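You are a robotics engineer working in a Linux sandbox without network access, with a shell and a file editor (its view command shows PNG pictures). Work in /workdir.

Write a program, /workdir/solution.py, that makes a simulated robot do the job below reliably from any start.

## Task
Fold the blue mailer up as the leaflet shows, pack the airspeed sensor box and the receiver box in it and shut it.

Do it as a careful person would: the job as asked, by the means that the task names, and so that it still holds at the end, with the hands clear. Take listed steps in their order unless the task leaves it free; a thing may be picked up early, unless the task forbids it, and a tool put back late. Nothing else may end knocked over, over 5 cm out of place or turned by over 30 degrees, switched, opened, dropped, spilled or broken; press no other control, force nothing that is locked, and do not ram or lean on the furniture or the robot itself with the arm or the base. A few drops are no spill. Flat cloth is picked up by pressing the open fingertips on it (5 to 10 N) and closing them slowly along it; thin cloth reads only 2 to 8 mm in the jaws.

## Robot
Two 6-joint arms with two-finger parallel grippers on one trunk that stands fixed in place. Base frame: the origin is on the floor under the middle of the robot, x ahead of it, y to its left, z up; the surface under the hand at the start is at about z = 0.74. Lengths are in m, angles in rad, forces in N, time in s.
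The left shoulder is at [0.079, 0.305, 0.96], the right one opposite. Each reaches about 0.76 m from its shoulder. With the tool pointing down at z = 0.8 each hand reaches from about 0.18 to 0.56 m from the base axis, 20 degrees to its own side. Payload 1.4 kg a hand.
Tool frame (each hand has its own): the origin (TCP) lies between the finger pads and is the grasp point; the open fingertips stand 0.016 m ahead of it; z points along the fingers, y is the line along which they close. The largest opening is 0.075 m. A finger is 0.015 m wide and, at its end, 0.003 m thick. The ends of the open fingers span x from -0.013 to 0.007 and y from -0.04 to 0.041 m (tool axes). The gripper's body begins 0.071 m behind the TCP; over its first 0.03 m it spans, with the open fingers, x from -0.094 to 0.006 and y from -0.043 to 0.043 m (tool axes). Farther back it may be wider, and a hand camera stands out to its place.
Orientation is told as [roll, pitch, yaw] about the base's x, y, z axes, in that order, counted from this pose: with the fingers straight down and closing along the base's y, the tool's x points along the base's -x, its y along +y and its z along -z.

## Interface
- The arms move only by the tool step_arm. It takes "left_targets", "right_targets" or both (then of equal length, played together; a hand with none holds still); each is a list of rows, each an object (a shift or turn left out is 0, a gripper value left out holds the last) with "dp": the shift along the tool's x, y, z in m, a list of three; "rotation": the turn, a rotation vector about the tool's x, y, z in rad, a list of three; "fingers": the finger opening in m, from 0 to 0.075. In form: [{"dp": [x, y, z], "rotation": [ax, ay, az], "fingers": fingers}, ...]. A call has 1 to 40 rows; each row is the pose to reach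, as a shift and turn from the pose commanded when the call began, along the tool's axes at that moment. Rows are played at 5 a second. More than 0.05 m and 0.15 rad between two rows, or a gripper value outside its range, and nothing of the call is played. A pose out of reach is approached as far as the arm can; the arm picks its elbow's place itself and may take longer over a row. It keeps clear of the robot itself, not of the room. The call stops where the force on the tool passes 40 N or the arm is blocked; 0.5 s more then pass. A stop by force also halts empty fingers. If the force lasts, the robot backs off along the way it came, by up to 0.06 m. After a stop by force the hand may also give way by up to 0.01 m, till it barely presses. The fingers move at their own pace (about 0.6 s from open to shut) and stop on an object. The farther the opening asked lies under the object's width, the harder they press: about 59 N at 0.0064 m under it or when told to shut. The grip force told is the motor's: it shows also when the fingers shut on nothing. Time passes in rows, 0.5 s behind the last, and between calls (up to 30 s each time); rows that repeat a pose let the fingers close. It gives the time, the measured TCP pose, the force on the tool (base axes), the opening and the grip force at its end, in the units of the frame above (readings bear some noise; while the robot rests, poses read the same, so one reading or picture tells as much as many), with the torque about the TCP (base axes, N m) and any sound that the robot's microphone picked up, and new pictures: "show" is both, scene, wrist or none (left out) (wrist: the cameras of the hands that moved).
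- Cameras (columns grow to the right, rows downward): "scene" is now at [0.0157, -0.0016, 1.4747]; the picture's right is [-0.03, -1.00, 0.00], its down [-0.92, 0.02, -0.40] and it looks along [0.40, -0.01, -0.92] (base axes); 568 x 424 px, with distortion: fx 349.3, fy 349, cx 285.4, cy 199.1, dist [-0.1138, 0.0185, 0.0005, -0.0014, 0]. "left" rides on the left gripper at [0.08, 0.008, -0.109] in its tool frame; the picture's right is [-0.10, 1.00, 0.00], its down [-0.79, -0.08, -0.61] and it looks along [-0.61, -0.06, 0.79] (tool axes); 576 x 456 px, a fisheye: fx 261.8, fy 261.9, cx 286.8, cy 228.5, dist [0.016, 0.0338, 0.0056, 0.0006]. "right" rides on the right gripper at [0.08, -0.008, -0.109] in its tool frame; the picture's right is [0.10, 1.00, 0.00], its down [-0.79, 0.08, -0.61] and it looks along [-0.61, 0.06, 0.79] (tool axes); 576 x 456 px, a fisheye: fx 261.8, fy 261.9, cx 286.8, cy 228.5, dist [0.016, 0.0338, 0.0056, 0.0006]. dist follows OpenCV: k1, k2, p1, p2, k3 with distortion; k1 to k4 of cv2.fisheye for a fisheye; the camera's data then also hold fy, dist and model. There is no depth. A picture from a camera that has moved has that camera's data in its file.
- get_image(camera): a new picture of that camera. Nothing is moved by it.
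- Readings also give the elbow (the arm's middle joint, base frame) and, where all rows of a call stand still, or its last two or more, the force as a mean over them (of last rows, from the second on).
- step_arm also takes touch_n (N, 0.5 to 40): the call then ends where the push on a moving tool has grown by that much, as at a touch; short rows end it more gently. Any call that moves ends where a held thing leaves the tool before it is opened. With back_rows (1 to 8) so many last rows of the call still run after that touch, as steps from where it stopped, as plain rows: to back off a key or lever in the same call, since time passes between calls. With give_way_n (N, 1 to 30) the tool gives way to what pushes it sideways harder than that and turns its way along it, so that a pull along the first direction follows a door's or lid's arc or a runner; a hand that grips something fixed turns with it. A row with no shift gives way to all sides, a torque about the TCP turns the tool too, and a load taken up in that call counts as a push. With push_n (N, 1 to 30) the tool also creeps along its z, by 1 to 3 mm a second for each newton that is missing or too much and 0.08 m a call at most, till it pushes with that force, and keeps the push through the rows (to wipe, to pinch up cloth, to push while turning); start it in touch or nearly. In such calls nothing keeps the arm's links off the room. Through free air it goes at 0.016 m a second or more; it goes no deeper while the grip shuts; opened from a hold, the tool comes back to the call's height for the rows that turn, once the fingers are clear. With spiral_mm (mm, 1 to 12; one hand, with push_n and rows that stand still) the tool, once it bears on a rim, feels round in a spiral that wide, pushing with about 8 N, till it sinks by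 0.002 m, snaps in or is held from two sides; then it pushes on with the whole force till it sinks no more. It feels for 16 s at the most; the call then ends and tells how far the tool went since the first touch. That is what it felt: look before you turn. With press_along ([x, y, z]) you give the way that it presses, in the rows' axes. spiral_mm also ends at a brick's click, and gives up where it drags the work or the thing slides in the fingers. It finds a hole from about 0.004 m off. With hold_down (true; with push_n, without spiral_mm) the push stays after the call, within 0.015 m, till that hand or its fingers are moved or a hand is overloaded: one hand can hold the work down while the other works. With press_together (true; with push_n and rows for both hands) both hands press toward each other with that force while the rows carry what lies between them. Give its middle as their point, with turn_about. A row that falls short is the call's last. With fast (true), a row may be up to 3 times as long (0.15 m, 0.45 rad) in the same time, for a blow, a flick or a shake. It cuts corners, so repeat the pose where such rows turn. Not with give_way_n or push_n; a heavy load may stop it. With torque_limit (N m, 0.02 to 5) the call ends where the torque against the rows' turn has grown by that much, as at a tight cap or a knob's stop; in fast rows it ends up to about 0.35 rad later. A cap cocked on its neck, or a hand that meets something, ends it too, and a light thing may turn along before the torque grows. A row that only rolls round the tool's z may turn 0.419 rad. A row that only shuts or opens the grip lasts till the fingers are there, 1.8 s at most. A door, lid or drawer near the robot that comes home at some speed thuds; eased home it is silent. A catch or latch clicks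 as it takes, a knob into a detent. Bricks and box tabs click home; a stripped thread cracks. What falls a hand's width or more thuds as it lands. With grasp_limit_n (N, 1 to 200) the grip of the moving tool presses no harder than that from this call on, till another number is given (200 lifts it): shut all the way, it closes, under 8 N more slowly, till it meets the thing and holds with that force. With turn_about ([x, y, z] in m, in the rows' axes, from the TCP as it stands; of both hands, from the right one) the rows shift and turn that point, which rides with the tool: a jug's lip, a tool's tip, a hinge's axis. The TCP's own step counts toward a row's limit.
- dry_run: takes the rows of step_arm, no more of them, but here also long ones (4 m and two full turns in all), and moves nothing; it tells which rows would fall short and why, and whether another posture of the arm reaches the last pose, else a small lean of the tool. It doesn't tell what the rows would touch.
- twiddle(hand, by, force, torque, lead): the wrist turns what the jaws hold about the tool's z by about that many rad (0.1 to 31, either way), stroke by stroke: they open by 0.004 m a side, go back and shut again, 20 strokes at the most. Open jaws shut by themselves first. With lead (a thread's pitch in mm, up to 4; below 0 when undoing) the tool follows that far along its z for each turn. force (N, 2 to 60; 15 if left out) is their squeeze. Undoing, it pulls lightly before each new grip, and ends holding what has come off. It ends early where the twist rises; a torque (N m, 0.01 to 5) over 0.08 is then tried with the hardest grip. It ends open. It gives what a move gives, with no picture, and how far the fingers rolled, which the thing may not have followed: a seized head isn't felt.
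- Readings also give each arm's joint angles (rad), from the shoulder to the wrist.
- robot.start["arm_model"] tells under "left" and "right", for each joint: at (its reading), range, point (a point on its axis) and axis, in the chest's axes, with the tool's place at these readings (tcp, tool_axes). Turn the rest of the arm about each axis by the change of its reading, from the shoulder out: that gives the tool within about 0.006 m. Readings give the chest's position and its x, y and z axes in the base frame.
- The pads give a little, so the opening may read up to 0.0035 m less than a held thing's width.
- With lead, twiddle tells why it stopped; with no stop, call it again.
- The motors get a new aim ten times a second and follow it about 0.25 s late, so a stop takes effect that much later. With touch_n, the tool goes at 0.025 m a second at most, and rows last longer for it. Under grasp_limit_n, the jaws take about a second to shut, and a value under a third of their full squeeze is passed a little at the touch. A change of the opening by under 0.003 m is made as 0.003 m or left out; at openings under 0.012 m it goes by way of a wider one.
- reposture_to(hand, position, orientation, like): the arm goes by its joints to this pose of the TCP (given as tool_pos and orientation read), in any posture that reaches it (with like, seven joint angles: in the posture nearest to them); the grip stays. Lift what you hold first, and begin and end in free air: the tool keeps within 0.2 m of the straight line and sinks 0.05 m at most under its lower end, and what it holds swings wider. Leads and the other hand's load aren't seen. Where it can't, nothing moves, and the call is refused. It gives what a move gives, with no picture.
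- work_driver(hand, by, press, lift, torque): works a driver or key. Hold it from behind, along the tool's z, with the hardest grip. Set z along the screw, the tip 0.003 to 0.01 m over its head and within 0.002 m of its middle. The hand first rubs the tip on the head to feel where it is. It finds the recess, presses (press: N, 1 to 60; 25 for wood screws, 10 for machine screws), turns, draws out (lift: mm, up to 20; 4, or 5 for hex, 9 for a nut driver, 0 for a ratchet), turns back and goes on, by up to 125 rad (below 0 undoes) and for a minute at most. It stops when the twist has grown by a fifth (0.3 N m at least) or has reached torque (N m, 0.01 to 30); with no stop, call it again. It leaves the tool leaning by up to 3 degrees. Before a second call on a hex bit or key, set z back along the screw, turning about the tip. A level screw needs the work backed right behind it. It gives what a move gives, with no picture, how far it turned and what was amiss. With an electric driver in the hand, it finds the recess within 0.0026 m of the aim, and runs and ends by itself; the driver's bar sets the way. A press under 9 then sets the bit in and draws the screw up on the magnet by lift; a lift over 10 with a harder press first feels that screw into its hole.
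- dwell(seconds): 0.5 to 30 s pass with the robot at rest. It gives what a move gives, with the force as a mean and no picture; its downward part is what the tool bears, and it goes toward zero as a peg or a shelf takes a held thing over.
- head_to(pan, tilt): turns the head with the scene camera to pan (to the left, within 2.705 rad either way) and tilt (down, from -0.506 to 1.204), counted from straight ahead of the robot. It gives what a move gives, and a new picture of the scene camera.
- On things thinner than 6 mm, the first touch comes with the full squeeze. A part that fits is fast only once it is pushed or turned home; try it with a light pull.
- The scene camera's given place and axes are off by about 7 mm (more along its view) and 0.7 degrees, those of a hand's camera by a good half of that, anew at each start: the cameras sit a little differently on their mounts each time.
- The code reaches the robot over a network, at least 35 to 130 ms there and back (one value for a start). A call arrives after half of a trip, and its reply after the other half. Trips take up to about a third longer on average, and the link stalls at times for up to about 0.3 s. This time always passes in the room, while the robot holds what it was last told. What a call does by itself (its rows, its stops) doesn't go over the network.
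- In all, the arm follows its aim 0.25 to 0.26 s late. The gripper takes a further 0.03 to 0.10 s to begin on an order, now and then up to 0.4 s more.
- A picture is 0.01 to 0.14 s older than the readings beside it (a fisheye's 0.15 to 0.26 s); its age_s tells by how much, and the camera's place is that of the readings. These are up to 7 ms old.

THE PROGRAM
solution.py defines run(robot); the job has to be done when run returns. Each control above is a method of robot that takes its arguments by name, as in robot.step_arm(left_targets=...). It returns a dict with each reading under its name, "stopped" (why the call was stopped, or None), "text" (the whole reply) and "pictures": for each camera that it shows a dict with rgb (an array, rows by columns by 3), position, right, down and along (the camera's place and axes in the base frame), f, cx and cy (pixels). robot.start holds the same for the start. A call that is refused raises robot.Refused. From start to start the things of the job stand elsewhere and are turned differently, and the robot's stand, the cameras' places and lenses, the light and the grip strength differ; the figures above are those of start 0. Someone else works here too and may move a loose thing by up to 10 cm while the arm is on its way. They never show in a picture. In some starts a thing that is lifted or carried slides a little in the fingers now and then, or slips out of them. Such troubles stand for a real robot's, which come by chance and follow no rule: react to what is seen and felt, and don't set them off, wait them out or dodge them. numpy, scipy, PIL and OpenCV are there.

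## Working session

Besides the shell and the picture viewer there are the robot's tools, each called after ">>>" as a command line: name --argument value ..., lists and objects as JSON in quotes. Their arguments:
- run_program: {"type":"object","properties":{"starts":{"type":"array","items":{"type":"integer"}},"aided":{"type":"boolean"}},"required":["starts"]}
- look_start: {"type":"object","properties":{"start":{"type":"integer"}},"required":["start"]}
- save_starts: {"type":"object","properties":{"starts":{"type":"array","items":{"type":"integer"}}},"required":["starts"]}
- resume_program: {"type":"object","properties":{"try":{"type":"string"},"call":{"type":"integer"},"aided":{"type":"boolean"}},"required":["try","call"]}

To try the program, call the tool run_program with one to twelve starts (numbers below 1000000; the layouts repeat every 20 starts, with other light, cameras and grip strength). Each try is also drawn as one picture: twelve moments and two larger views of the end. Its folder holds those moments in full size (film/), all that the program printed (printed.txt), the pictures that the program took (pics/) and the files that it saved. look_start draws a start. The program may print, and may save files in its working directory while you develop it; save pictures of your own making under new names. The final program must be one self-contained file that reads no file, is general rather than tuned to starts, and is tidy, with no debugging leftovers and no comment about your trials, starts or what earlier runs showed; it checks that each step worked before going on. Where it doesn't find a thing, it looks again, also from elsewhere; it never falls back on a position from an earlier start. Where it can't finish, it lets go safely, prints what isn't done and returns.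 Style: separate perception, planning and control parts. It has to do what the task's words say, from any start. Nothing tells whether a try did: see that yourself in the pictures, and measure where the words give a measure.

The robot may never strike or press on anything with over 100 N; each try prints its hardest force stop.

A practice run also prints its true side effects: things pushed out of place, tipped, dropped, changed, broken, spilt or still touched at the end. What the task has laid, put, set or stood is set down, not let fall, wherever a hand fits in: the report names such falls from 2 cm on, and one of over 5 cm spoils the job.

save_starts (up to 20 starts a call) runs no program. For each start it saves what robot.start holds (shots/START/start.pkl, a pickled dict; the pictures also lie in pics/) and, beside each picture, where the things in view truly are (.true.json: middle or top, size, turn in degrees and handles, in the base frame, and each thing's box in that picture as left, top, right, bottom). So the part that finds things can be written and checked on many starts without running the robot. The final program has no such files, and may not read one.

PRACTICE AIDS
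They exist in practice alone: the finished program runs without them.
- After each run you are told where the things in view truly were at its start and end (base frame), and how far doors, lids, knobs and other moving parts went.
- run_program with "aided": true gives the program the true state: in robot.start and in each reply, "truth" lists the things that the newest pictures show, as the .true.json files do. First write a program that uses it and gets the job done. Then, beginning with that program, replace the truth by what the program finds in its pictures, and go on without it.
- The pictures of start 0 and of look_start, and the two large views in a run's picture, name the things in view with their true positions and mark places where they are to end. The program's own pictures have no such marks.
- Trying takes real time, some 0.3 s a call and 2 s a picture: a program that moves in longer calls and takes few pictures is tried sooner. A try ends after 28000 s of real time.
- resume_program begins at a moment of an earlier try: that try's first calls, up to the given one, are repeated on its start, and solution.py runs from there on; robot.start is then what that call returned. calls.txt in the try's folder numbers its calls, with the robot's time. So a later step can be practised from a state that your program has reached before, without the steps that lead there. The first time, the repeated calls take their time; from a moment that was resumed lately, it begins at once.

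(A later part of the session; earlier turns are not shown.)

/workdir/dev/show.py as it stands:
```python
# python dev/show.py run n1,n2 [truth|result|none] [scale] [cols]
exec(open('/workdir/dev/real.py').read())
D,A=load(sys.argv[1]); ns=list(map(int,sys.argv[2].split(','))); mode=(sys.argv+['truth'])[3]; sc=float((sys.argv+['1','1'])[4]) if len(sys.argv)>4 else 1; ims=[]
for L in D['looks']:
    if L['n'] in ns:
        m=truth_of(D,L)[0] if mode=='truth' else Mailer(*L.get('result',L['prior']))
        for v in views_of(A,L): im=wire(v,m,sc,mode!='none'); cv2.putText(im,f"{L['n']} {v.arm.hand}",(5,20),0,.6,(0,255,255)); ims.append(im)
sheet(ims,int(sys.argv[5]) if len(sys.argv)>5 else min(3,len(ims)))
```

>>> run_program --starts '[1,4,6,9]' --aided true

```text
start 1: the program ran to its end; ended at 928 s after 405 calls; force stops 0; side effects: none; picture: runs/089_start1/film.png
truly, at the start (base frame, m): blue mailer middle [0.238, -0.03, 0.741], turned -90.0 degrees; airspeed sensor box middle [0.468, 0.168, 0.749], turned -36.0 degrees; blue mailer inside top [0.242, -0.03, 0.743], turned -90.0 degrees; receiver box middle [0.489, -0.219, 0.749], turned 60.0 degrees; carbon tube middle [0.317, 0.462, 0.759], turned 0.0 degrees; spruce stringer middle [0.317, 0.422, 0.758], turned 0.0 degrees; leading edge strip middle [0.317, 0.375, 0.765], turned 0.0 degrees; strip holder middle [0.317, 0.38, 0.75], turned -90.0 degrees; battery pack middle [0.307, -0.465, 0.75], turned -86.0 degrees; trailing edge strip middle [0.317, 0.312, 0.76], turned 0.0 degrees; clamp bar middle [0.287, -0.615, 0.746], turned -90.0 degrees; autopilot middle [0.412, -0.465, 0.748], turned -180.0 degrees; satellite antenna middle [0.502, -0.465, 0.773], turned -90.0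 degrees; wing panel leaflet middle [0.62, 0.715, 0.873], turned -90.0 degrees; antenna holder middle [0.502, -0.465, 0.75], turned -90.0 degrees; blue mailer right inner wall middle [0.237, -0.224, 0.741], turned to 0.0 degrees (shut 90.0, open 0.0)
truly, at the end (base frame, m): blue mailer middle [0.511, -0.009, 0.741], turned -97.0 degrees; airspeed sensor box middle [0.529, 0.018, 0.752], turned -7.0 degrees; blue mailer inside top [0.515, -0.01, 0.743], turned -97.0 degrees; receiver box middle [0.528, -0.048, 0.752], turned -7.0 degrees; blue mailer tuck flap middle [0.465, -0.004, 0.892], turned to -27.9 degrees (shut 90.0, open 0.0); blue mailer right lid wing middle [0.499, -0.088, 0.817], turned to 94.8 degrees (shut 90.0, open 0.0); trailing edge strip middle [0.32, 0.297, 0.76], turned -1.0 degrees; blue mailer right wall top middle [0.501, -0.099, 0.805], turned to 82.8 degrees (shut 90.0, open 0.0); blue mailer right outer wall middle [0.5, -0.102, 0.773], turned to 89.6 degrees (shut 90.0, open 0.0); blue mailer right inner wall middle [0.501, -0.095, 0.774], turned to 96.5 degrees (shut 90.0, open 0.0); blue mailer front wall middle [0.455, -0.002, 0.773], turned to 89.4 degrees (shut 90.0, open 0.0); blue mailer left wall top middle [0.522, 0.08, 0.805], turned to 80.1 degrees (shut 90.0, open 0.0); blue mailer left lid wing middle [0.518, 0.069, 0.817], turned to 98.5 degrees (shut 90.0, open 0.0); blue mailer lid middle [0.522, -0.011, 0.836], turned to 54.8 degrees (shut 90.0, open 0.0); blue mailer left outer wall middle [0.522, 0.084, 0.773], turned to 89.6 degrees (shut 90.0, open 0.0); leading edge strip middle [0.317, 0.375, 0.765], turned 0.0 degrees
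truly, parts that move: blue mailer right inner wall turns from 90 (shut) to 0 (open) degrees: 0 at the start, 0 to 106.9 on the way, 96.5 at the end; blue mailer right back ear turns from 90 (shut) to 0 (open) degrees: 0 at the start, -14 to 158.5 on the way, 89.7 at the end; blue mailer right wall top turns from 90 (shut) to 0 (open) degrees: 0 at the start, -0.2 to 98.9 on the way, 82.8 at the end; blue mailer right outer wall turns from 90 (shut) to 0 (open) degrees: -0 at the start, -9.1 to 90.6 on the way, 89.6 at the end; blue mailer left inner wall turns from 90 (shut) to 0 (open) degrees: 0 at the start, 0 to 112.8 on the way, 99.1 at the end; blue mailer left back ear turns from 90 (shut) to 0 (open) degrees: 0 at the start, -14 to 155.8 on the way, 89.5 at the end; blue mailer right lid wing turns from 90 (shut) to 0 (open) degrees: 0 at the start, 0 to 159.2 on the way, 94.8 at the end; blue mailer left wall top turns from 90 (shut) to 0 (open) degrees: 0 at the start, 0 to 92.2 on the way, 80.1 at the end
survey @0 (238 -31 -0) 
drag_mailer @36 (271 -18 5) 
set_aside white @42 (270 -18 5) 
set_aside yellow @54 (270 -17 5) 
pry_wing @66 (271 -18 5) lW=11
fold_back_wall @79 (411 -22 2) lW=-0 B=84 L=4 F=33
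fold_front_wall @123 (413 -22 3) B=84 F=85
fold_ears right @147 (412 -22 3) B=75 F=78 rBE=95 rFE=98
fold_ears left @169 (412 -23 3) B=75 F=78 lBE=93 lFE=100
straighten_walls left @191 (413 -23 3) B=84 F=85
fold_side left @205 (414 -22 2) B=87 F=89 lO=90
fold_side right @241 (414 -22 3) B=89 F=89 rO=90
fold_wing left @275 (414 -23 3) lW=99 L=5
fold_wing right @290 (415 -20 5) L=5 rW=95
pack white @306 (416 -22 5) 
pack yellow @323 (416 -22 5) 
  look 350 (421 -20 5) L=12 T=40  TRUE T=40 EST T=26
fold_tuck @340 (421 -20 5) L=12 T=40
  look 360 (421 -17 6) L=10 T=44  TRUE T=44 EST T=34
fold_tuck @350 (421 -17 6) L=10 T=44
  look 366 (359 -76 -12) L=6 T=42  TRUE T=42 EST T=72
shut_lid @360 (359 -76 -12) L=6 T=42
  look 369 (384 -12 -23)   TRUE T=54 L=19 EST L=12 T=72
shift mailer: the mailer has moved
shift_mailer @366 (388 -11 -22) lW=99 L=22 rW=95 T=44
  look 379 (388 -11 -21)   TRUE L=12 EST L=22
shift_mailer @376 (405 -17 0) 
  look 393 (449 -21 -1) L=61 T=-6  TRUE T=-6 EST T=96
shut_lid @387 (449 -21 -1) L=61 T=-6
  look 399 (485 45 -13) L=52 T=-6  TRUE T=-6 L=52 EST L=69 T=106
shut_lid @393 (485 45 -13) L=52 T=-6
  look 405 (512 -9 -7) L=55 T=-28  TRUE T=-28 L=55 EST L=64 T=106
shut_lid @399 (512 -9 -7) L=55 T=-28
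shut_lid @405 
FAILED 405 Trouble('shut lid does not succeed')

start 4: the program ran to its end; ended at 965 s after 417 calls; force stops 0; side effects: none; picture: runs/089_start4/film.png
truly, at the start (base frame, m): blue mailer middle [0.261, 0.084, 0.741], turned -93.0 degrees; airspeed sensor box middle [0.381, 0.366, 0.749], turned -81.0 degrees; blue mailer inside top [0.265, 0.084, 0.743], turned -93.0 degrees; receiver box middle [0.45, -0.15, 0.749], turned 39.0 degrees; clamp bar middle [0.287, -0.465, 0.746], turned -90.0 degrees; battery pack middle [0.307, -0.315, 0.75], turned -86.0 degrees; blue mailer left wall top middle [0.269, 0.244, 0.741], turned to 0.0 degrees (shut 90.0, open 0.0); blue mailer left inner wall middle [0.271, 0.278, 0.741], turned to 0.0 degrees (shut 90.0, open 0.0); blue mailer left outer wall middle [0.267, 0.209, 0.741], turned to -0.0 degrees (shut 90.0, open 0.0); autopilot middle [0.412, -0.315, 0.748], turned -180.0 degrees; blue mailer left back ear middle [0.353, 0.194, 0.741], turned to 0.0 degrees (shut 90.0, open 0.0); blue mailer left front ear middle [0.18, 0.203, 0.741], turned to -0.0 degrees (shut 90.0, open 0.0); satellite antenna middle [0.502, -0.315, 0.773], turned -90.0 degrees; blue mailer left lid wing middle [0.441, 0.18, 0.741], turned to 0.0 degrees (shut 90.0, open 0.0); peg strip middle [0.287, -0.615, 0.749], turned -90.0 degrees; blue mailer back wall middle [0.349, 0.08, 0.741], turned to -0.0 degrees (shut 90.0, open 0.0)
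truly, at the end (base frame, m): blue mailer middle [0.413, 0.061, 0.741], turned -90.0 degrees; airspeed sensor box middle [0.41, 0.09, 0.752], turned -3.0 degrees; blue mailer inside top [0.417, 0.061, 0.743], turned -90.0 degrees; receiver box middle [0.411, 0.031, 0.752], turned 0.0 degrees; blue mailer right wall top middle [0.414, -0.029, 0.805], turned to 80.2 degrees (shut 90.0, open 0.0); blue mailer left wall top middle [0.413, 0.151, 0.805], turned to 79.9 degrees (shut 90.0, open 0.0); blue mailer right lid wing middle [0.446, -0.017, 0.859], turned to 99.6 degrees (shut 90.0, open 0.0); blue mailer left lid wing middle [0.445, 0.14, 0.859], turned to 99.1 degrees (shut 90.0, open 0.0); blue mailer right outer wall middle [0.414, -0.032, 0.773], turned to 89.6 degrees (shut 90.0, open 0.0); blue mailer left outer wall middle [0.413, 0.155, 0.773], turned to 89.6 degrees (shut 90.0, open 0.0); blue mailer right inner wall middle [0.414, -0.025, 0.775], turned to 99.0 degrees (shut 90.0, open 0.0); blue mailer left inner wall middle [0.413, 0.148, 0.775], turned to 99.3 degrees (shut 90.0, open 0.0); blue mailer tuck flap middle [0.448, 0.061, 0.934], turned to 44.4 degrees (shut 90.0, open 0.0); blue mailer front wall middle [0.357, 0.061, 0.773], turned to 89.5 degrees (shut 90.0, open 0.0); blue mailer lid middle [0.469, 0.061, 0.859], turned to 0.5 degrees (shut 90.0, open 0.0); blue mailer back wall middle [0.47, 0.061, 0.773], turned to 90.4 degrees (shut 90.0, open 0.0)
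truly, parts that move: blue mailer left wall top turns from 90 (shut) to 0 (open) degrees: 0 at the start, -0.3 to 89.2 on the way, 79.9 at the end; blue mailer left inner wall turns from 90 (shut) to 0 (open) degrees: 0 at the start, 0 to 110.1 on the way, 99.3 at the end; blue mailer left outer wall turns from 90 (shut) to 0 (open) degrees: -0 at the start, -0 to 91 on the way, 89.6 at the end; blue mailer left back ear turns from 90 (shut) to 0 (open) degrees: 0 at the start, -10.9 to 157.3 on the way, 89.5 at the end; blue mailer left front ear turns from 90 (shut) to 0 (open) degrees: -0 at the start, -15.9 to 164.3 on the way, 89.5 at the end; blue mailer left lid wing turns from 90 (shut) to 0 (open) degrees: 0 at the start, -2.8 to 167.6 on the way, 99.1 at the end; blue mailer back wall turns from 90 (shut) to 0 (open) degrees: -0 at the start, -0 to 91.1 on the way, 90.4 at the end; blue mailer right inner wall turns from 90 (shut) to 0 (open) degrees: 0 at the start, 0 to 106.4 on the way, 99 at the end
survey @0 (263 83 -2) 
drag_mailer @36 (267 64 4) 
set_aside white @42 (267 64 4) 
set_aside yellow @54 (267 64 4) 
pry_wing @66 (267 64 4) lW=11
fold_back_wall @79 (411 69 3) lW=7 B=82 L=3 F=33
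fold_front_wall @123 (413 68 3) B=82 F=85
  look 169 (413 69 2) B=74 F=78 rBE=93 rFE=96  TRUE rFE=96 F=78 EST F=66 rFE=2
fold_ears right @147 (413 69 2) B=74 F=78 rBE=93 rFE=96
  look 171 (413 67 2)   TRUE F=78 rFE=96 EST F=66 rFE=2
  look 174 (413 68 2)   TRUE F=78 rFE=96 EST F=66 rFE=2
fold_ears right @169 (412 69 2) F=76 rFE=98
fold_ears left @186 (413 68 2) B=74 F=76 lBE=94 lFE=99
straighten_walls left @208 (414 68 2) B=83 F=85
straighten_walls left @222 (414 68 2) B=83
fold_side left @235 (408 69 2) B=87 F=88 lO=90
fold_side right @277 (409 67 2) B=89 F=89 rO=90
fold_wing left @311 (408 66 2) lW=101 L=-2
fold_wing right @326 (408 67 3) L=-2 rW=100
pack white @342 (408 67 2) 
pack yellow @360 (409 67 2) 
  look 387 (411 66 2) L=11 T=40  TRUE T=40 EST T=30
fold_tuck @377 (411 66 2) L=11 T=40
  look 397 (415 63 2) L=10 T=43  TRUE T=43 EST T=28
fold_tuck @387 (415 63 2) L=10 T=43
  look 407 (414 62 1) L=8 T=44  TRUE T=44 EST T=30
fold_tuck @397 (414 62 1) L=8 T=44
  look 417 (414 60 1) L=9 T=44  TRUE T=44 EST T=28
fold_tuck @407 (414 60 1) L=9 T=44
fold_tuck @417 
FAILED 417 Trouble('fold tuck does not succeed')

start 6: the program ran to its end; ended at 882 s after 396 calls; force stops 0; side effects: none; picture: runs/089_start6/film.png
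truly, at the start (base frame, m): blue mailer middle [0.351, -0.069, 0.741], turned -64.0 degrees; airspeed sensor box middle [0.612, 0.164, 0.749], turned 10.0 degrees; blue mailer inside top [0.355, -0.067, 0.743], turned -64.0 degrees; receiver box middle [0.599, -0.231, 0.749], turned 15.0 degrees; leading edge strip middle [0.417, 0.425, 0.765], turned 0.0 degrees; blue mailer right front ear middle [0.324, -0.21, 0.741], turned to -0.0 degrees (shut 90.0, open 0.0); spruce stringer middle [0.417, 0.472, 0.758], turned 0.0 degrees; strip holder middle [0.417, 0.43, 0.75], turned -90.0 degrees; carbon tube middle [0.417, 0.512, 0.759], turned 0.0 degrees; trailing edge strip middle [0.417, 0.362, 0.76], turned 0.0 degrees; blue mailer right outer wall middle [0.406, -0.181, 0.741], turned to -0.0 degrees (shut 90.0, open 0.0); blue mailer right wall top middle [0.422, -0.212, 0.741], turned to 0.0 degrees (shut 90.0, open 0.0); blue mailer right inner wall middle [0.437, -0.243, 0.741], turned to 0.0 degrees (shut 90.0, open 0.0); blue mailer front wall middle [0.272, -0.107, 0.741], turned to 0.0 degrees (shut 90.0, open 0.0); blue mailer right back ear middle [0.48, -0.134, 0.741], turned to 0.0 degrees (shut 90.0, open 0.0); battery pack middle [0.407, -0.415, 0.75], turned -86.0 degrees
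truly, at the end (base frame, m): blue mailer middle [0.461, 0.0, 0.741], turned -88.0 degrees; airspeed sensor box middle [0.475, 0.032, 0.752], turned 2.0 degrees; blue mailer inside top [0.465, 0.0, 0.743], turned -88.0 degrees; receiver box middle [0.484, -0.033, 0.752], turned 3.0 degrees; blue mailer right lid wing middle [0.461, -0.078, 0.816], turned to 99.4 degrees (shut 90.0, open 0.0); blue mailer right wall top middle [0.465, -0.09, 0.805], turned to 81.5 degrees (shut 90.0, open 0.0); blue mailer left lid wing middle [0.454, 0.079, 0.816], turned to 96.5 degrees (shut 90.0, open 0.0); blue mailer left wall top middle [0.457, 0.09, 0.805], turned to 80.1 degrees (shut 90.0, open 0.0); blue mailer right outer wall middle [0.465, -0.093, 0.773], turned to 89.6 degrees (shut 90.0, open 0.0); blue mailer tuck flap middle [0.424, -0.001, 0.894], turned to -52.8 degrees (shut 90.0, open 0.0); blue mailer right inner wall middle [0.464, -0.086, 0.775], turned to 97.7 degrees (shut 90.0, open 0.0); blue mailer left outer wall middle [0.457, 0.094, 0.773], turned to 89.6 degrees (shut 90.0, open 0.0); blue mailer left inner wall middle [0.458, 0.087, 0.775], turned to 99.2 degrees (shut 90.0, open 0.0); blue mailer lid middle [0.471, 0.001, 0.835], turned to 55.0 degrees (shut 90.0, open 0.0); blue mailer front wall middle [0.404, -0.002, 0.773], turned to 89.4 degrees (shut 90.0, open 0.0); trailing edge strip middle [0.417, 0.362, 0.76], turned 0.0 degrees
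truly, parts that move: blue mailer right front ear turns from 90 (shut) to 0 (open) degrees: -0 at the start, -12.8 to 160.3 on the way, 89.5 at the end; blue mailer right outer wall turns from 90 (shut) to 0 (open) degrees: -0 at the start, -7.4 to 90.5 on the way, 89.6 at the end; blue mailer right wall top turns from 90 (shut) to 0 (open) degrees: 0 at the start, -0.2 to 98.2 on the way, 81.5 at the end; blue mailer right inner wall turns from 90 (shut) to 0 (open) degrees: 0 at the start, 0 to 107.1 on the way, 97.7 at the end; blue mailer front wall turns from 90 (shut) to 0 (open) degrees: 0 at the start, 0 to 141.1 on the way, 89.4 at the end; blue mailer right back ear turns from 90 (shut) to 0 (open) degrees: 0 at the start, -13 to 157.1 on the way, 89.5 at the end; blue mailer left inner wall turns from 90 (shut) to 0 (open) degrees: 0 at the start, 0 to 112.8 on the way, 99.2 at the end; blue mailer left wall top turns from 90 (shut) to 0 (open) degrees: 0 at the start, 0 to 90.3 on the way, 80.1 at the end
survey @0 (350 -69 26) 
drag_mailer @36 (283 -28 19) 
drag_mailer @42 (276 -10 12) 
drag_mailer @48 (272 -3 7) 
pry_wing @54 (272 -4 7) lW=11
fold_back_wall @67 (414 -1 2) lW=1 B=84 L=4 F=33
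fold_front_wall @111 (417 -1 3) B=82 F=85
fold_ears right @135 (415 -0 3) B=74 F=76 rBE=94 rFE=96
fold_ears left @157 (416 -2 3) B=72 F=76 lBE=93 lFE=98
straighten_walls left @179 (417 -1 3) B=84 F=83
straighten_walls left @193 (417 -1 3) B=84
fold_side left @206 (415 0 2) B=88 F=88 lO=90
fold_side right @243 (414 1 3) B=87 F=90 rO=90
fold_wing left @278 (414 -1 3) lW=97 L=5
fold_wing right @293 (414 1 4) L=5 rW=100
pack white @309 (414 0 4) 
pack yellow @326 (415 0 3) 
fold_tuck @343 (419 -0 3) L=11 T=31
  look 359 (364 -40 -14) L=3 T=35  TRUE L=3 EST L=11
shut_lid @353 (364 -40 -14) L=3 T=35
  look 362 (364 -41 -13)   TRUE L=3 EST L=11
shift_mailer @359 (402 1 -1) 
  !! 372 ['stopped in row 24 (left hand): the held thing left the tool; the commanded pose is now the measured one']
  look 378 (422 4 -2) L=60 T=-48  TRUE T=-48 EST T=20
shut_lid @370 (422 4 -2) L=60 T=-48
fold tuck: a place is out of the left arm's reach
  look 381 (422 4 -2) lW=96 L=60 rW=100 T=-48  TRUE rW=100 lW=96 T=-48 EST lW=-4 rW=109 T=93
fold_tuck @378 (422 4 -2) lW=96 L=60 rW=100 T=-48
  look 387 (447 11 1) L=62 T=-47  TRUE lW=96 rW=100 T=-47 EST lW=-4 rW=109 T=28
shut_lid @381 (447 11 1) L=62 T=-47
fold tuck: a place is out of the left arm's reach
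  look 390 (448 10 1) lW=96 L=61 rW=100 T=-47  TRUE rW=100 lW=96 T=-47 EST lW=-4 rW=110 T=97
fold_tuck @387 (448 10 1) lW=96 L=61 rW=100 T=-47
  look 396 (462 -0 2) L=63 T=-53  TRUE rW=99 lW=96 T=-53 EST lW=-4 rW=110 T=99
shut_lid @390 (462 -0 2) L=63 T=-53
shut_lid @396 
FAILED 396 Trouble('shut lid does not succeed')

start 9: the program ran to its end; ended at 780 s after 360 calls; force stops 0; side effects: none; picture: runs/089_start9/film.png
truly, at the start (base frame, m): blue mailer middle [0.315, -0.036, 0.741], turned -68.0 degrees; airspeed sensor box middle [0.467, 0.218, 0.749], turned -48.0 degrees; blue mailer inside top [0.319, -0.035, 0.743], turned -68.0 degrees; receiver box middle [0.572, -0.236, 0.749], turned -75.0 degrees; carbon tube middle [0.367, 0.462, 0.759], turned 0.0 degrees; spruce stringer middle [0.367, 0.422, 0.758], turned 0.0 degrees; leading edge strip middle [0.367, 0.375, 0.765], turned 0.0 degrees; battery pack middle [0.357, -0.465, 0.75], turned -86.0 degrees; strip holder middle [0.367, 0.38, 0.75], turned -90.0 degrees; trailing edge strip middle [0.367, 0.312, 0.76], turned 0.0 degrees; clamp bar middle [0.337, -0.615, 0.746], turned -90.0 degrees; autopilot middle [0.462, -0.465, 0.748], turned -180.0 degrees; satellite antenna middle [0.552, -0.465, 0.773], turned -90.0 degrees; peg strip middle [0.337, -0.765, 0.749], turned -90.0 degrees; blue mailer right inner wall middle [0.387, -0.217, 0.741], turned to 0.0 degrees (shut 90.0, open 0.0); antenna holder middle [0.552, -0.465, 0.75], turned -90.0 degrees
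truly, at the end (base frame, m): blue mailer middle [0.376, 0.007, 0.795], turned -101.0 degrees; airspeed sensor box middle [0.509, 0.231, 0.749], turned -1.0 degrees; blue mailer inside top [0.379, 0.006, 0.792], turned -101.0 degrees; receiver box middle [0.572, -0.236, 0.749], turned -75.0 degrees; blue mailer left front ear middle [0.412, 0.092, 0.841], turned to 88.3 degrees (shut 90.0, open 0.0); blue mailer right inner wall middle [0.342, -0.184, 0.796], turned to 0.7 degrees (shut 90.0, open 0.0); blue mailer left outer wall middle [0.42, 0.113, 0.803], turned to 51.9 degrees (shut 90.0, open 0.0); blue mailer right wall top middle [0.347, -0.151, 0.795], turned to 0.7 degrees (shut 90.0, open 0.0); blue mailer right front ear middle [0.378, -0.083, 0.841], turned to 95.0 degrees (shut 90.0, open 0.0); blue mailer left wall top middle [0.45, 0.127, 0.813], turned to 33.1 degrees (shut 90.0, open 0.0); blue mailer right outer wall middle [0.353, -0.116, 0.795], turned to 0.8 degrees (shut 90.0, open 0.0); blue mailer front wall middle [0.384, 0.005, 0.863], turned to 81.0 degrees (shut 90.0, open 0.0); blue mailer left inner wall middle [0.458, 0.097, 0.818], turned to 74.3 degrees (shut 90.0, open 0.0); blue mailer right back ear middle [0.408, -0.09, 0.767], turned to 92.9 degrees (shut 90.0, open 0.0); trailing edge strip middle [0.367, 0.312, 0.76], turned 0.0 degrees; blue mailer right lid wing middle [0.491, -0.123, 0.746], turned to 0.1 degrees (shut 90.0, open 0.0)
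truly, parts that move: blue mailer right inner wall turns from 90 (shut) to 0 (open) degrees: 0 at the start, 0 to 2.9 on the way, 0.7 at the end; blue mailer right outer wall turns from 90 (shut) to 0 (open) degrees: -0 at the start, -6.2 to 8.1 on the way, 0.8 at the end; blue mailer right front ear turns from 90 (shut) to 0 (open) degrees: -0 at the start, -12.5 to 162 on the way, 95 at the end; blue mailer right wall top turns from 90 (shut) to 0 (open) degrees: 0 at the start, -0.1 to 2 on the way, 0.7 at the end; blue mailer left back ear turns from 90 (shut) to 0 (open) degrees: 0 at the start, -8.8 to 156.9 on the way, 86.1 at the end; blue mailer left inner wall turns from 90 (shut) to 0 (open) degrees: 0 at the start, 0 to 131.6 on the way, 74.3 at the end; blue mailer left wall top turns from 90 (shut) to 0 (open) degrees: 0 at the start, -12.6 to 60.5 on the way, 33.1 at the end; blue mailer left outer wall turns from 90 (shut) to 0 (open) degrees: -0 at the start, -0 to 92 on the way, 51.9 at the end
F=76 EST F=85 rFE=105
fold_ears left @157 (412 -38 4) B=72 F=76 lBE=94 lFE=95
  look 181 (413 -37 4)   TRUE rFE=97 F=77 EST F=85 rFE=105
  look 184 (413 -37 4)   TRUE rFE=97 F=77 EST F=85 rFE=105
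  look 192 (412 -38 5) B=82  TRUE rFE=97 F=77 EST F=85 rFE=105
straighten_walls left @179 (412 -38 5) B=82
  look 194 (412 -37 5)   TRUE rFE=97 F=77 EST F=85 rFE=105
  look 197 (412 -37 5)   TRUE rFE=97 F=77 EST F=85 rFE=105
  look 205 (412 -38 5) B=82  TRUE rFE=97 F=78 EST F=85 rFE=105
straighten_walls left @192 (412 -38 5) B=82
  look 207 (412 -36 5)   TRUE rFE=97 F=77 EST F=85 rFE=105
  look 210 (412 -37 5)   TRUE rFE=97 F=77 EST F=85 rFE=105
  look 212 (411 -37 5)   TRUE rFE=97 F=77 EST F=85 rFE=105
  look 215 (409 -37 5) lI=15 lP=-0  TRUE rFE=97 F=77 EST F=85 rFE=105
  !! 225 ['stopped in row 1 (left hand): the held thing left the tool; the commanded pose is now the measured one']
  !! 227 ['right hand out of reach, approached as far as the arm can: row 5 (row 5: the arm would meet the other arm; sho']
fold side (left): a row fell short
  look 238 (400 -45 5) lW=0 B=80 L=2 F=79 rBE=94 rFE=97 lBE=90 lFE=87 lI=60 lP=29 T=-1 lO=51 rW=0 rO=0 rP=1 rI=1  TRUE lI=60 lP=29 F=79 EST F=90 lI=22 lP=61
fold_side left @205 (400 -45 5) lW=0 B=80 L=2 F=79 rBE=94 rFE=97 lBE=90 lFE=87 lI=60 lP=29 T=-1 lO=51 rW=0 rO=0 rP=1 rI=1
  look 240 (400 -43 5)   TRUE lI=60 F=78 lP=29 EST F=90 lI=22 lP=61
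  look 243 (401 -44 5)   TRUE F=78 lI=60 lP=29 EST F=90 lI=22 lP=61
  look 278 (394 -39 4) B=80 F=81 lI=72 lP=33 lO=51  TRUE lI=72 rFE=95 EST rFE=104 lI=64
fold_side left @238 (394 -39 4) B=80 F=81 lI=72 lP=33 lO=51
  look 281 (394 -37 4)   TRUE rFE=95 lI=72 EST rFE=104 lI=64
  look 289 (405 -37 0)   TRUE lI=72 rFE=95 EST rFE=104 lI=64
shift_mailer @278 (405 -37 0) 
  look 291 (405 -36 1)   TRUE lI=72 rFE=95 EST rFE=104 lI=64
  look 294 (405 -36 0)   TRUE lO=44 lI=85 rFE=95 EST rFE=104 lI=64 lO=51
  look 302 (405 -35 1) F=85  TRUE lI=72 rFE=95 lO=44 EST rFE=104 lI=64 lO=51
straighten_walls right @289 (405 -35 1) F=85
  look 304 (405 -34 1)   TRUE rFE=95 lI=72 lO=44 EST rFE=104 lI=64 lO=51
  look 307 (407 -26 1)   PLACE-ERR[2.1 8.8 0. ] TRUE rFE=95 lI=72 EST rFE=104 lI=64
  !! 311 ['stopped in row 3 (left hand): the held thing left the tool; the commanded pose is now the measured one']
  !! 314 ['stopped in row 2 (left hand): the held thing left the tool; the commanded pose is now the measured one']
fold_side left @302 (407 -26 1) 
FAILED 360 Trouble('the mailer is not to be made out')
```

```bash
cd /workdir; python dev/tr.py 089_start1 338 367; python dev/tr.py 089_start6 343 372;  python dev/tr.py 087_start8 300 400 | tail -22; python dev/tr.py 087_start15 300 400 | tail -22
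```

```text
-- pack yellow
338 t783 l[332 137 140] m[-1 0 -1] w75 r[360 -192 140] m[1 0 -0] w75 |   
-- fold_tuck
341 t787 r[467 -66 216] m[-0 0 -1] w40 |   
342 t789 r[467 -66 216] m[1 0 -1] w2 g58 |   T=1 L=3
343 t793 r[420 -70 173] m[-2 4 9] f[0 0 -4] w2 g58 | (424 -23 8.5) tilt3 T=69 L=14
345 t806 r[438 -69 199] m[1 0 0] f[0 0 -1] w2 g58 | (421 -19 5.7)  T=47 L=5 B=91
346 t807 r[438 -69 199] m[1 -0 0] w40 |   T=40 L=1
347 t808 r[408 -126 225] m[1 0 -1] w40 |   
348 t812 l[332 136 140] m[-1 0 -0] w75 r[360 -192 140] m[1 0 -0] w75 |   
351 t818 r[437 -67 206] m[-1 -0 -2] w40 |   
352 t820 r[437 -67 206] m[6 1 6] w2 g58 |  tilt1 T=34 L=3
353 t822 r[425 -68 173] m[-1 3 11] f[0 0 -4] w2 g58 | (423 -22 8.8) tilt3 T=76 L=9
355 t835 r[443 -66 199] m[2 1 3] f[0 0 -1] w2 g58 | (421 -16 6.3)  T=52 L=1 B=90
356 t836 r[443 -66 199] m[1 1 3] w40 |   T=44
357 t838 r[414 -124 225] m[-0 1 -1] w40 |   
358 t842 l[336 138 140] m[-1 -0 -1] w75 r[366 -191 140] m[-0 -0 -0] w73 |   B=89
-- shut_lid
361 t846 r[431 -26 214] m[0 -0 -1] w60 |   B=90
362 t852 r[415 -27 66] m[75 16 48] f[0 0 -6] F[-9 -1 -9] w49 g51 | (425 -14 6.7) tilt30 L=38 T=67
363 t854 r[416 -27 126] m[5 -4 1] w48 g51 | (340 -32 5.4) tilt14 L=2 T=64
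364 t857 l[334 140 140] m[-1 -1 -1] w75 r[369 -188 140] m[-0 0 -1] w74 | (358 -75 -11.3) tilt2 L=6 T=42
-- shift_mailer
367 t860 l[374 180 190] m[-0 -1 1] w75 | (361 -74 -10.0)  
-- fold_tuck
344 t775 l[459 51 216] m[0 -1 -1] w40 |   F=89
345 t777 l[459 51 216] m[1 -0 -2] w2 g52 |   T=1 L=3
346 t781 l[412 48 173] m[-4 -6 7] f[0 0 -4] w2 g52 | (420 1 0.4) tilt3 T=67 L=14
348 t793 l[430 49 199] m[-1 -0 -1] f[0 0 -1] w2 g52 | (417 -1 2.6)  T=47 L=5 B=91
349 t795 l[430 49 199] m[-0 0 -1] w40 |   T=38 L=1
350 t796 l[392 102 225] m[-1 0 -0] w40 |   B=90 F=90
351 t800 l[335 161 140] m[1 -0 0] w75 r[355 -168 140] m[1 0 -0] w73 |   B=91 F=89
-- shut_lid
354 t804 r[428 -10 215] m[-1 1 -0] w60 |   
355 t810 r[412 -11 66] m[68 13 53] f[0 0 -6] F[-7 -0 -11] w49 g50 | (419 3 2.7) tilt20 L=27 T=67
356 t812 r[412 -11 126] m[11 -3 3] w46 g34 | (352 -11 2.0) tilt5 L=-5 T=61
357 t815 l[341 161 140] m[-0 -1 -1] w75 r[356 -168 140] m[1 -0 1] w75 | (362 -39 -14.1)  T=35 L=3 B=90 F=90
-- shift_mailer
360 t818 r[287 -275 190] m[-1 0 -4] F[-0 -0 2] w75 |   
361 t822 l[315 16 99] m[2 -1 -0] w45 |   
363 t824 l[311 -8 43] m[-1 1 -1] w45 |   
364 t826 l[311 -8 43] m[-1 1 -2] w2 g52 | (361 -38 -13.6)  F=89
365 t828 l[351 20 43] m[-5 1 -3] w2 g52 | (401 -0 -1.1)  
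366 t829 l[351 20 43] m[-2 1 -3] w29 |   
367 t830 l[348 46 108] m[1 0 1] w29 |   
368 t833 l[339 165 140] m[1 1 -1] w75 r[339 -165 140] m[-2 3 -2] w75 |   B=89
-- shut_lid
371 t837 l[410 10 215] m[-1 -1 2] w60 |   B=90
-- pack yellow
300 t704 r[344 -168 140] m[-0 -0 1] w75 |   
-- fold_tuck
303 t708 r[474 -48 216] m[1 1 -1] w40 |   
304 t710 r[474 -48 216] m[1 1 -1] w2 g55 |   
305 t714 r[411 -49 173] m[-4 6 11] f[0 0 -4] F[2 -0 -5] w2 g55 | (415 -3 5.4) tilt3 T=68 L=14 B=91
307 t726 r[429 -49 199] m[1 1 1] f[0 0 -1] w2 g54 | (414 0 2.7)  T=47 L=5
308 t728 r[429 -49 199] m[0 -1 1] w40 |   T=38 L=1
309 t729 r[400 -97 221] m[-0 -1 -2] w40 |   
-- shut
312 t733 l[442 11 218] m[-1 0 1] w62 |   
313 t740 l[406 10 66] m[2 -1 0] f[0 0 -6] w40 | (427 0 1.4)  L=91 T=88
314 t741 l[407 10 126] m[-1 -0 1] w40 |   
315 t744 l[337 162 140] m[-1 1 -2] w75 |   
-- pack yellow
300 t731 r[337 -7 125] m[-0 0 -2] w49 |   
301 t734 r[349 -147 140] m[1 -1 -1] w75 |   
-- fold_tuck
304 t738 l[476 71 216] m[-3 2 -2] w40 |   
305 t740 l[476 71 216] m[-3 2 -2] w2 g52 |   L=-0
306 t744 l[412 68 173] m[-2 -5 8] f[0 0 -4] w2 g52 | (422 20 -0.9) tilt3 T=68 L=14
308 t756 l[430 69 199] m[-1 -1 -1] f[0 0 -1] w2 g52 | (419 17 1.3)  T=46 L=5 B=91
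309 t758 l[430 69 199] m[1 -1 2] w40 |   T=38 L=1
310 t759 l[399 115 221] m[-2 0 0] w40 |   
-- shut
313 t763 l[448 27 218] m[0 -0 0] w60 |   
314 t769 l[412 26 66] m[-2 0 -1] f[0 0 -6] w40 | (424 20 1.3)  L=91 T=88
315 t771 l[412 26 126] m[1 2 1] w40 |   
316 t774 l[345 179 140] m[1 1 1] w75 |   
```

View /workdir/runs/089_start4/film.png

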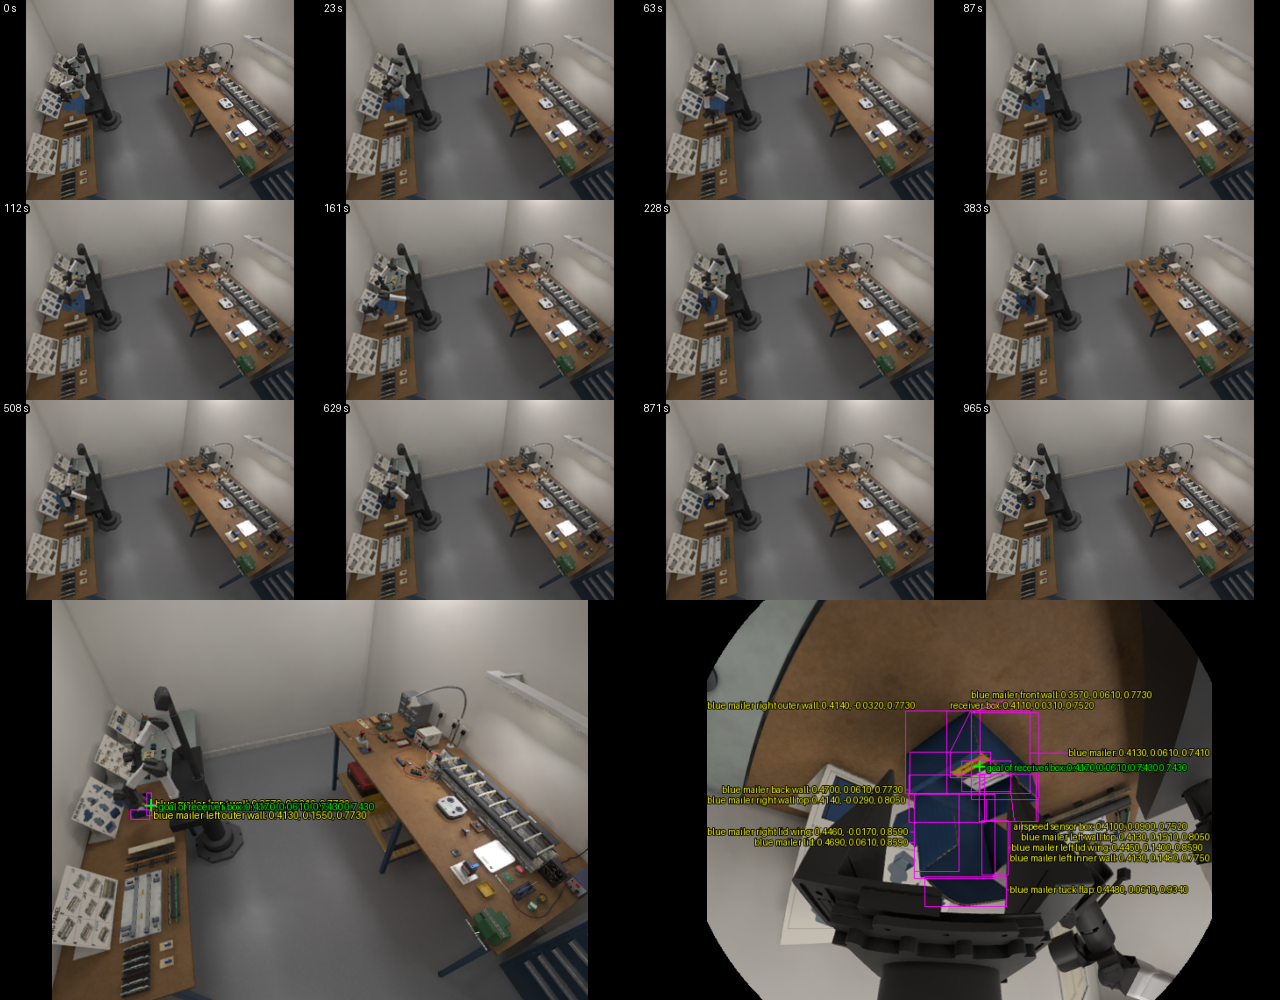

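```bash
cd /workdir; python dev/show.py 089_start1 350 truth 1.5 2; cp tmp/a.png tmp/b.png; python dev/show.py 089_start1 350 result 1.5 2; python -c "
import cv2,numpy as np
cv2.imwrite('tmp/a.png',np.vstack([cv2.imread('tmp/b.png'),cv2.imread('tmp/a.png')]))"
```

```text
(no output)
```

View /workdir/tmp/a.png

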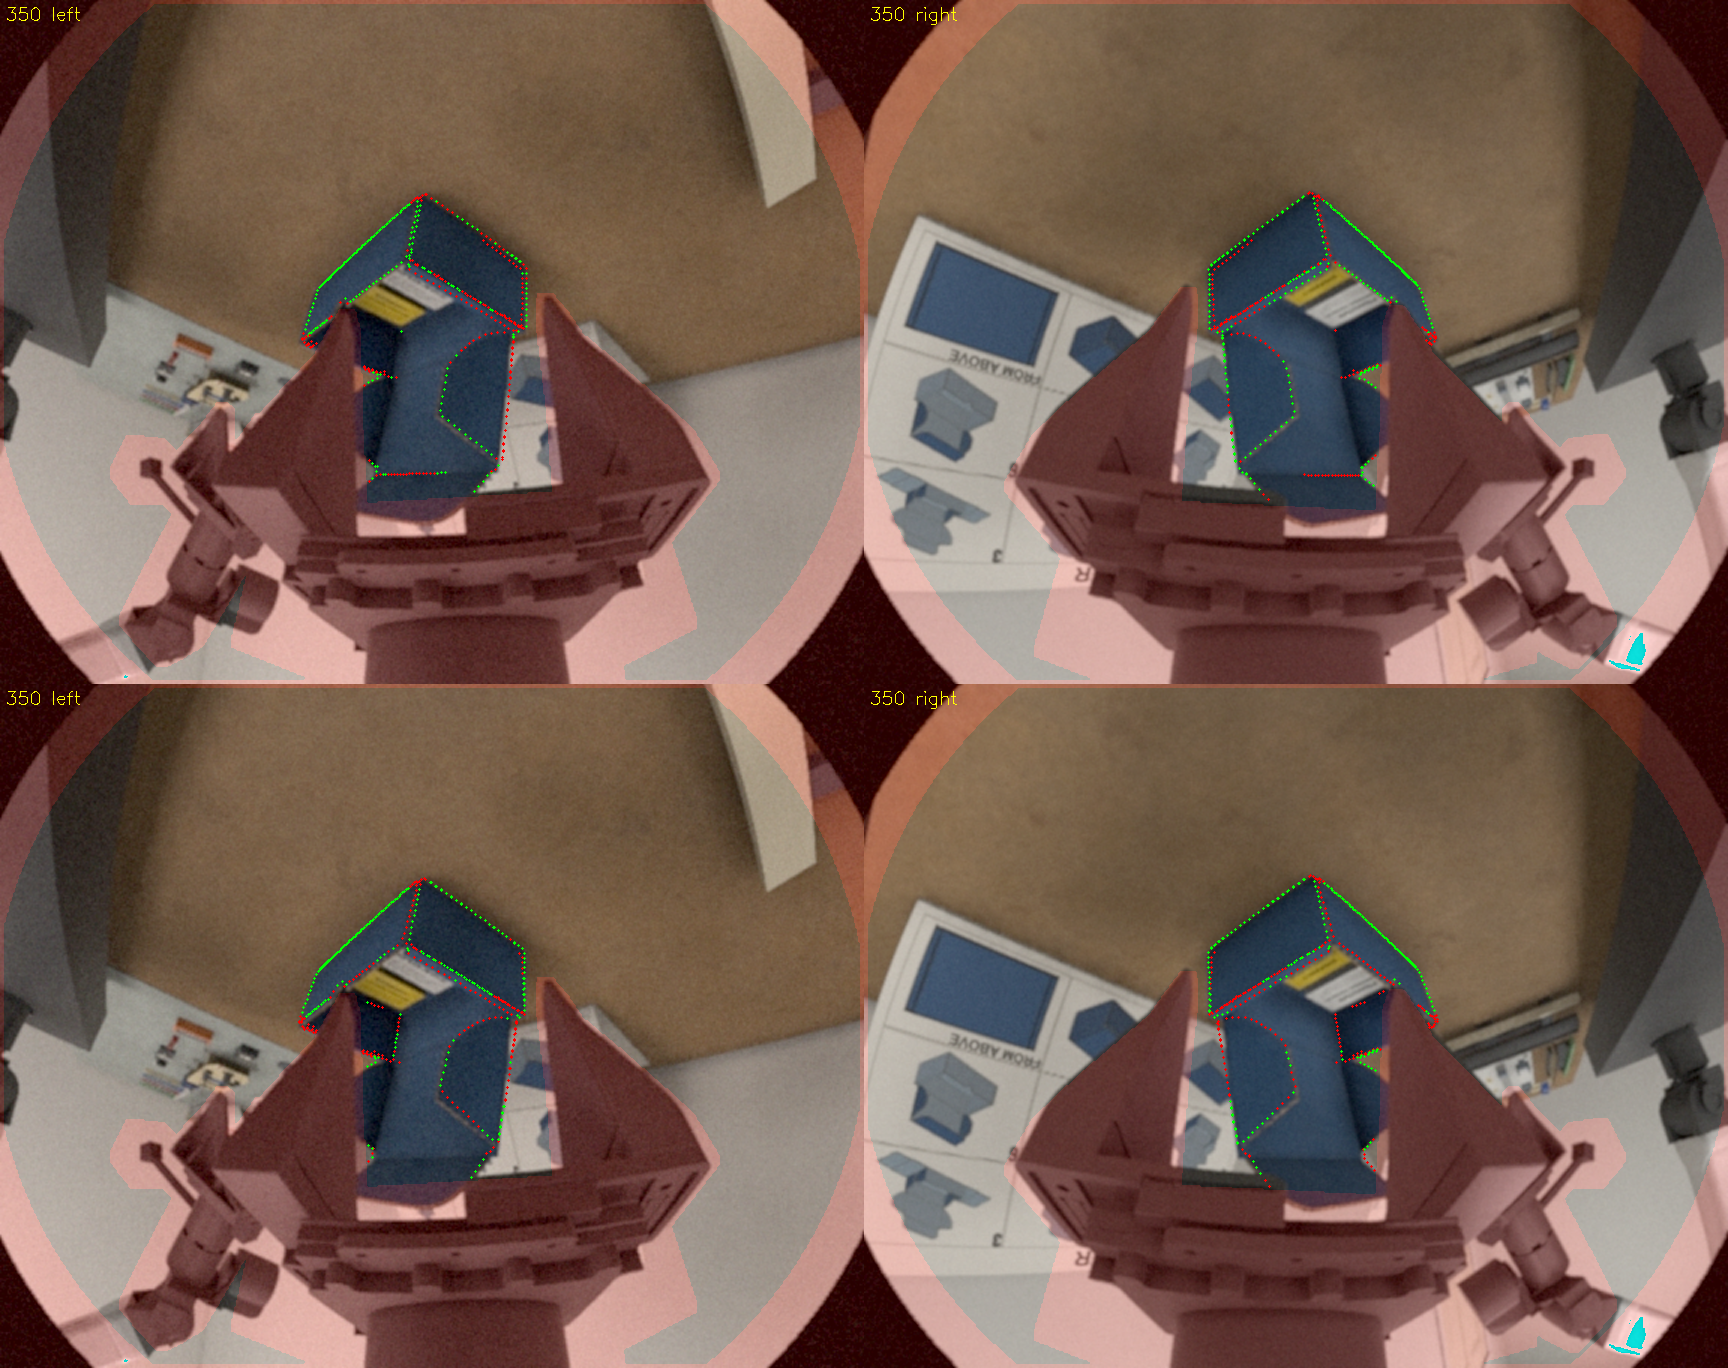

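```bash
cd /workdir; python dev/show.py 089_start4 169 result 1.5 2; cp tmp/a.png tmp/b.png; python dev/show.py 089_start9 157 result 1.5 2; python -c "
import cv2,numpy as np
cv2.imwrite('tmp/a.png',np.vstack([cv2.imread('tmp/b.png')[:520],cv2.imread('tmp/a.png')[:520]]))"; head -20 runs/089_start9/printed.txt; cat dev/ev.py
```

```text
survey @0 (316 -36 22) 
drag_mailer @36 (274 -41 8) 
set_aside white @42 (274 -42 8) 
pry_wing @54 (274 -41 8) lW=10
  look 83 (422 -38 0) lW=11 B=57 L=12  PLACE-ERR[-1.7  6.5  0. ]
fold_back_wall @67 (410 -36 4) lW=0 B=80 L=9 F=33
fold_front_wall @111 (412 -37 4) B=80 F=85
  look 157 (412 -37 4) B=73 F=78 rBE=94 rFE=97  TRUE rFE=97 F=78 EST F=88 rFE=105
fold_ears right @135 (412 -37 4) B=73 F=78 rBE=94 rFE=97
  look 159 (413 -36 4)   TRUE rFE=97 F=76 EST F=88 rFE=105
  look 162 (413 -36 4)   TRUE rFE=97 F=76 EST F=88 rFE=105
  look 179 (412 -38 4) B=72 F=76 lBE=94 lFE=95  TRUE rFE=97 F=76 EST F=85 rFE=105
fold_ears left @157 (412 -38 4) B=72 F=76 lBE=94 lFE=95
  look 181 (413 -37 4)   TRUE rFE=97 F=77 EST F=85 rFE=105
  look 184 (413 -37 4)   TRUE rFE=97 F=77 EST F=85 rFE=105
  look 192 (412 -38 5) B=82  TRUE rFE=97 F=77 EST F=85 rFE=105
straighten_walls left @179 (412 -38 5) B=82
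  look 194 (412 -37 5)   TRUE rFE=97 F=77 EST F=85 rFE=105
  look 197 (412 -37 5)   TRUE rFE=97 F=77 EST F=85 rFE=105
  look 205 (412 -38 5) B=82  TRUE rFE=97 F=78 EST F=85 rFE=105
# python dev/ev.py pattern [step-substring] : one-step evaluation of follow_mailer on logged looks
import os; os.environ['OMP_NUM_THREADS']='1'; os.environ['OPENBLAS_NUM_THREADS']='1'
exec(open('/workdir/dev/real.py').read()); cv2.setNumThreads(1)
for a in sys.argv[3:]: exec(a)
from multiprocessing import Pool
def one(f):
    run=f.split('/')[-2]; D,A=load(run); R=[]
    for L in D['looks']:
        if 'result' not in L or (len(sys.argv)>2 and not re.search(sys.argv[2],L['step'])): continue
        T,seen=truth_of(D,L)
        if T is None: continue
        V=views_of(A,L); t0=time.process_time(); lift=2 if L['step']=='tilt_floor' or (L['step']=='fold_back_wall' and not L['doubts']) else .2
        m,share=follow_mailer(V,Mailer(*L["prior"]),L["doubts"],lift)
        R.append(dict(run=run,n=L['n'],step=L['step'],hands=''.join(v.arm.hand[0] for v in V),e=m.place-T.place,ang={k:(m[k],seen.get(k),0) for k in L['doubts']},share=share,t=time.process_time()-t0,tilt=L['truth']['blue mailer']['tilt']))
    return R
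F=[f for p in sys.argv[1].split(',') for f in sorted(glob.glob(f'/workdir/runs/{p}*/dev.pkl'))]
with Pool(2) as P: R=sum(P.map(one,F,1),[])
pickle.dump(R,open('/workdir/tmp/ev.pkl','wb'))
np.set_printoptions(precision=1)
G={}
for r in R: G.setdefault((r['step'],r['hands'],bool(r['ang'])),[]).append(r)
for k,g in G.items():
    E=np.array([r['e'] for r in g]); ok=norm(E*[1,1,2],axis=1)<12; E=E[ok] if ok.any() else E; a={}
    for r in g:
        for n,(m,t,s) in r['ang'].items():
            if t is not None and abs(m-t)<10: a.setdefault(ab(n),[]).append(m-t)
    print(f"{k[0][:15]:15} {k[1]:2} n{len(g):2} t{np.mean([r['t'] for r in g]):.1f} sh{np.median([r['share'] for r in g]):.2f}/{min(r['share'] for r in g):.2f}",E.mean(0),E.std(0),' '.join(f'{n}{np.mean(v):+.0f}~{np.std(v):.1f}' for n,v in a.items()))
for r in R:
    bad=' '.join(f'{ab(n)}={m:.0f}/{t:.0f}~{s:.0f}' for n,(m,t,s) in r['ang'].items() if t is not None and abs(m-t)>=10)
    if bad or norm(r['e']*[1,1,2])>8: print(r['run'],r['n'],r['step'],r['hands'],r['e'],bad,f"sh{r['share']:.2f}",f"tilt{r['tilt']}" if r['tilt'] else '')
```

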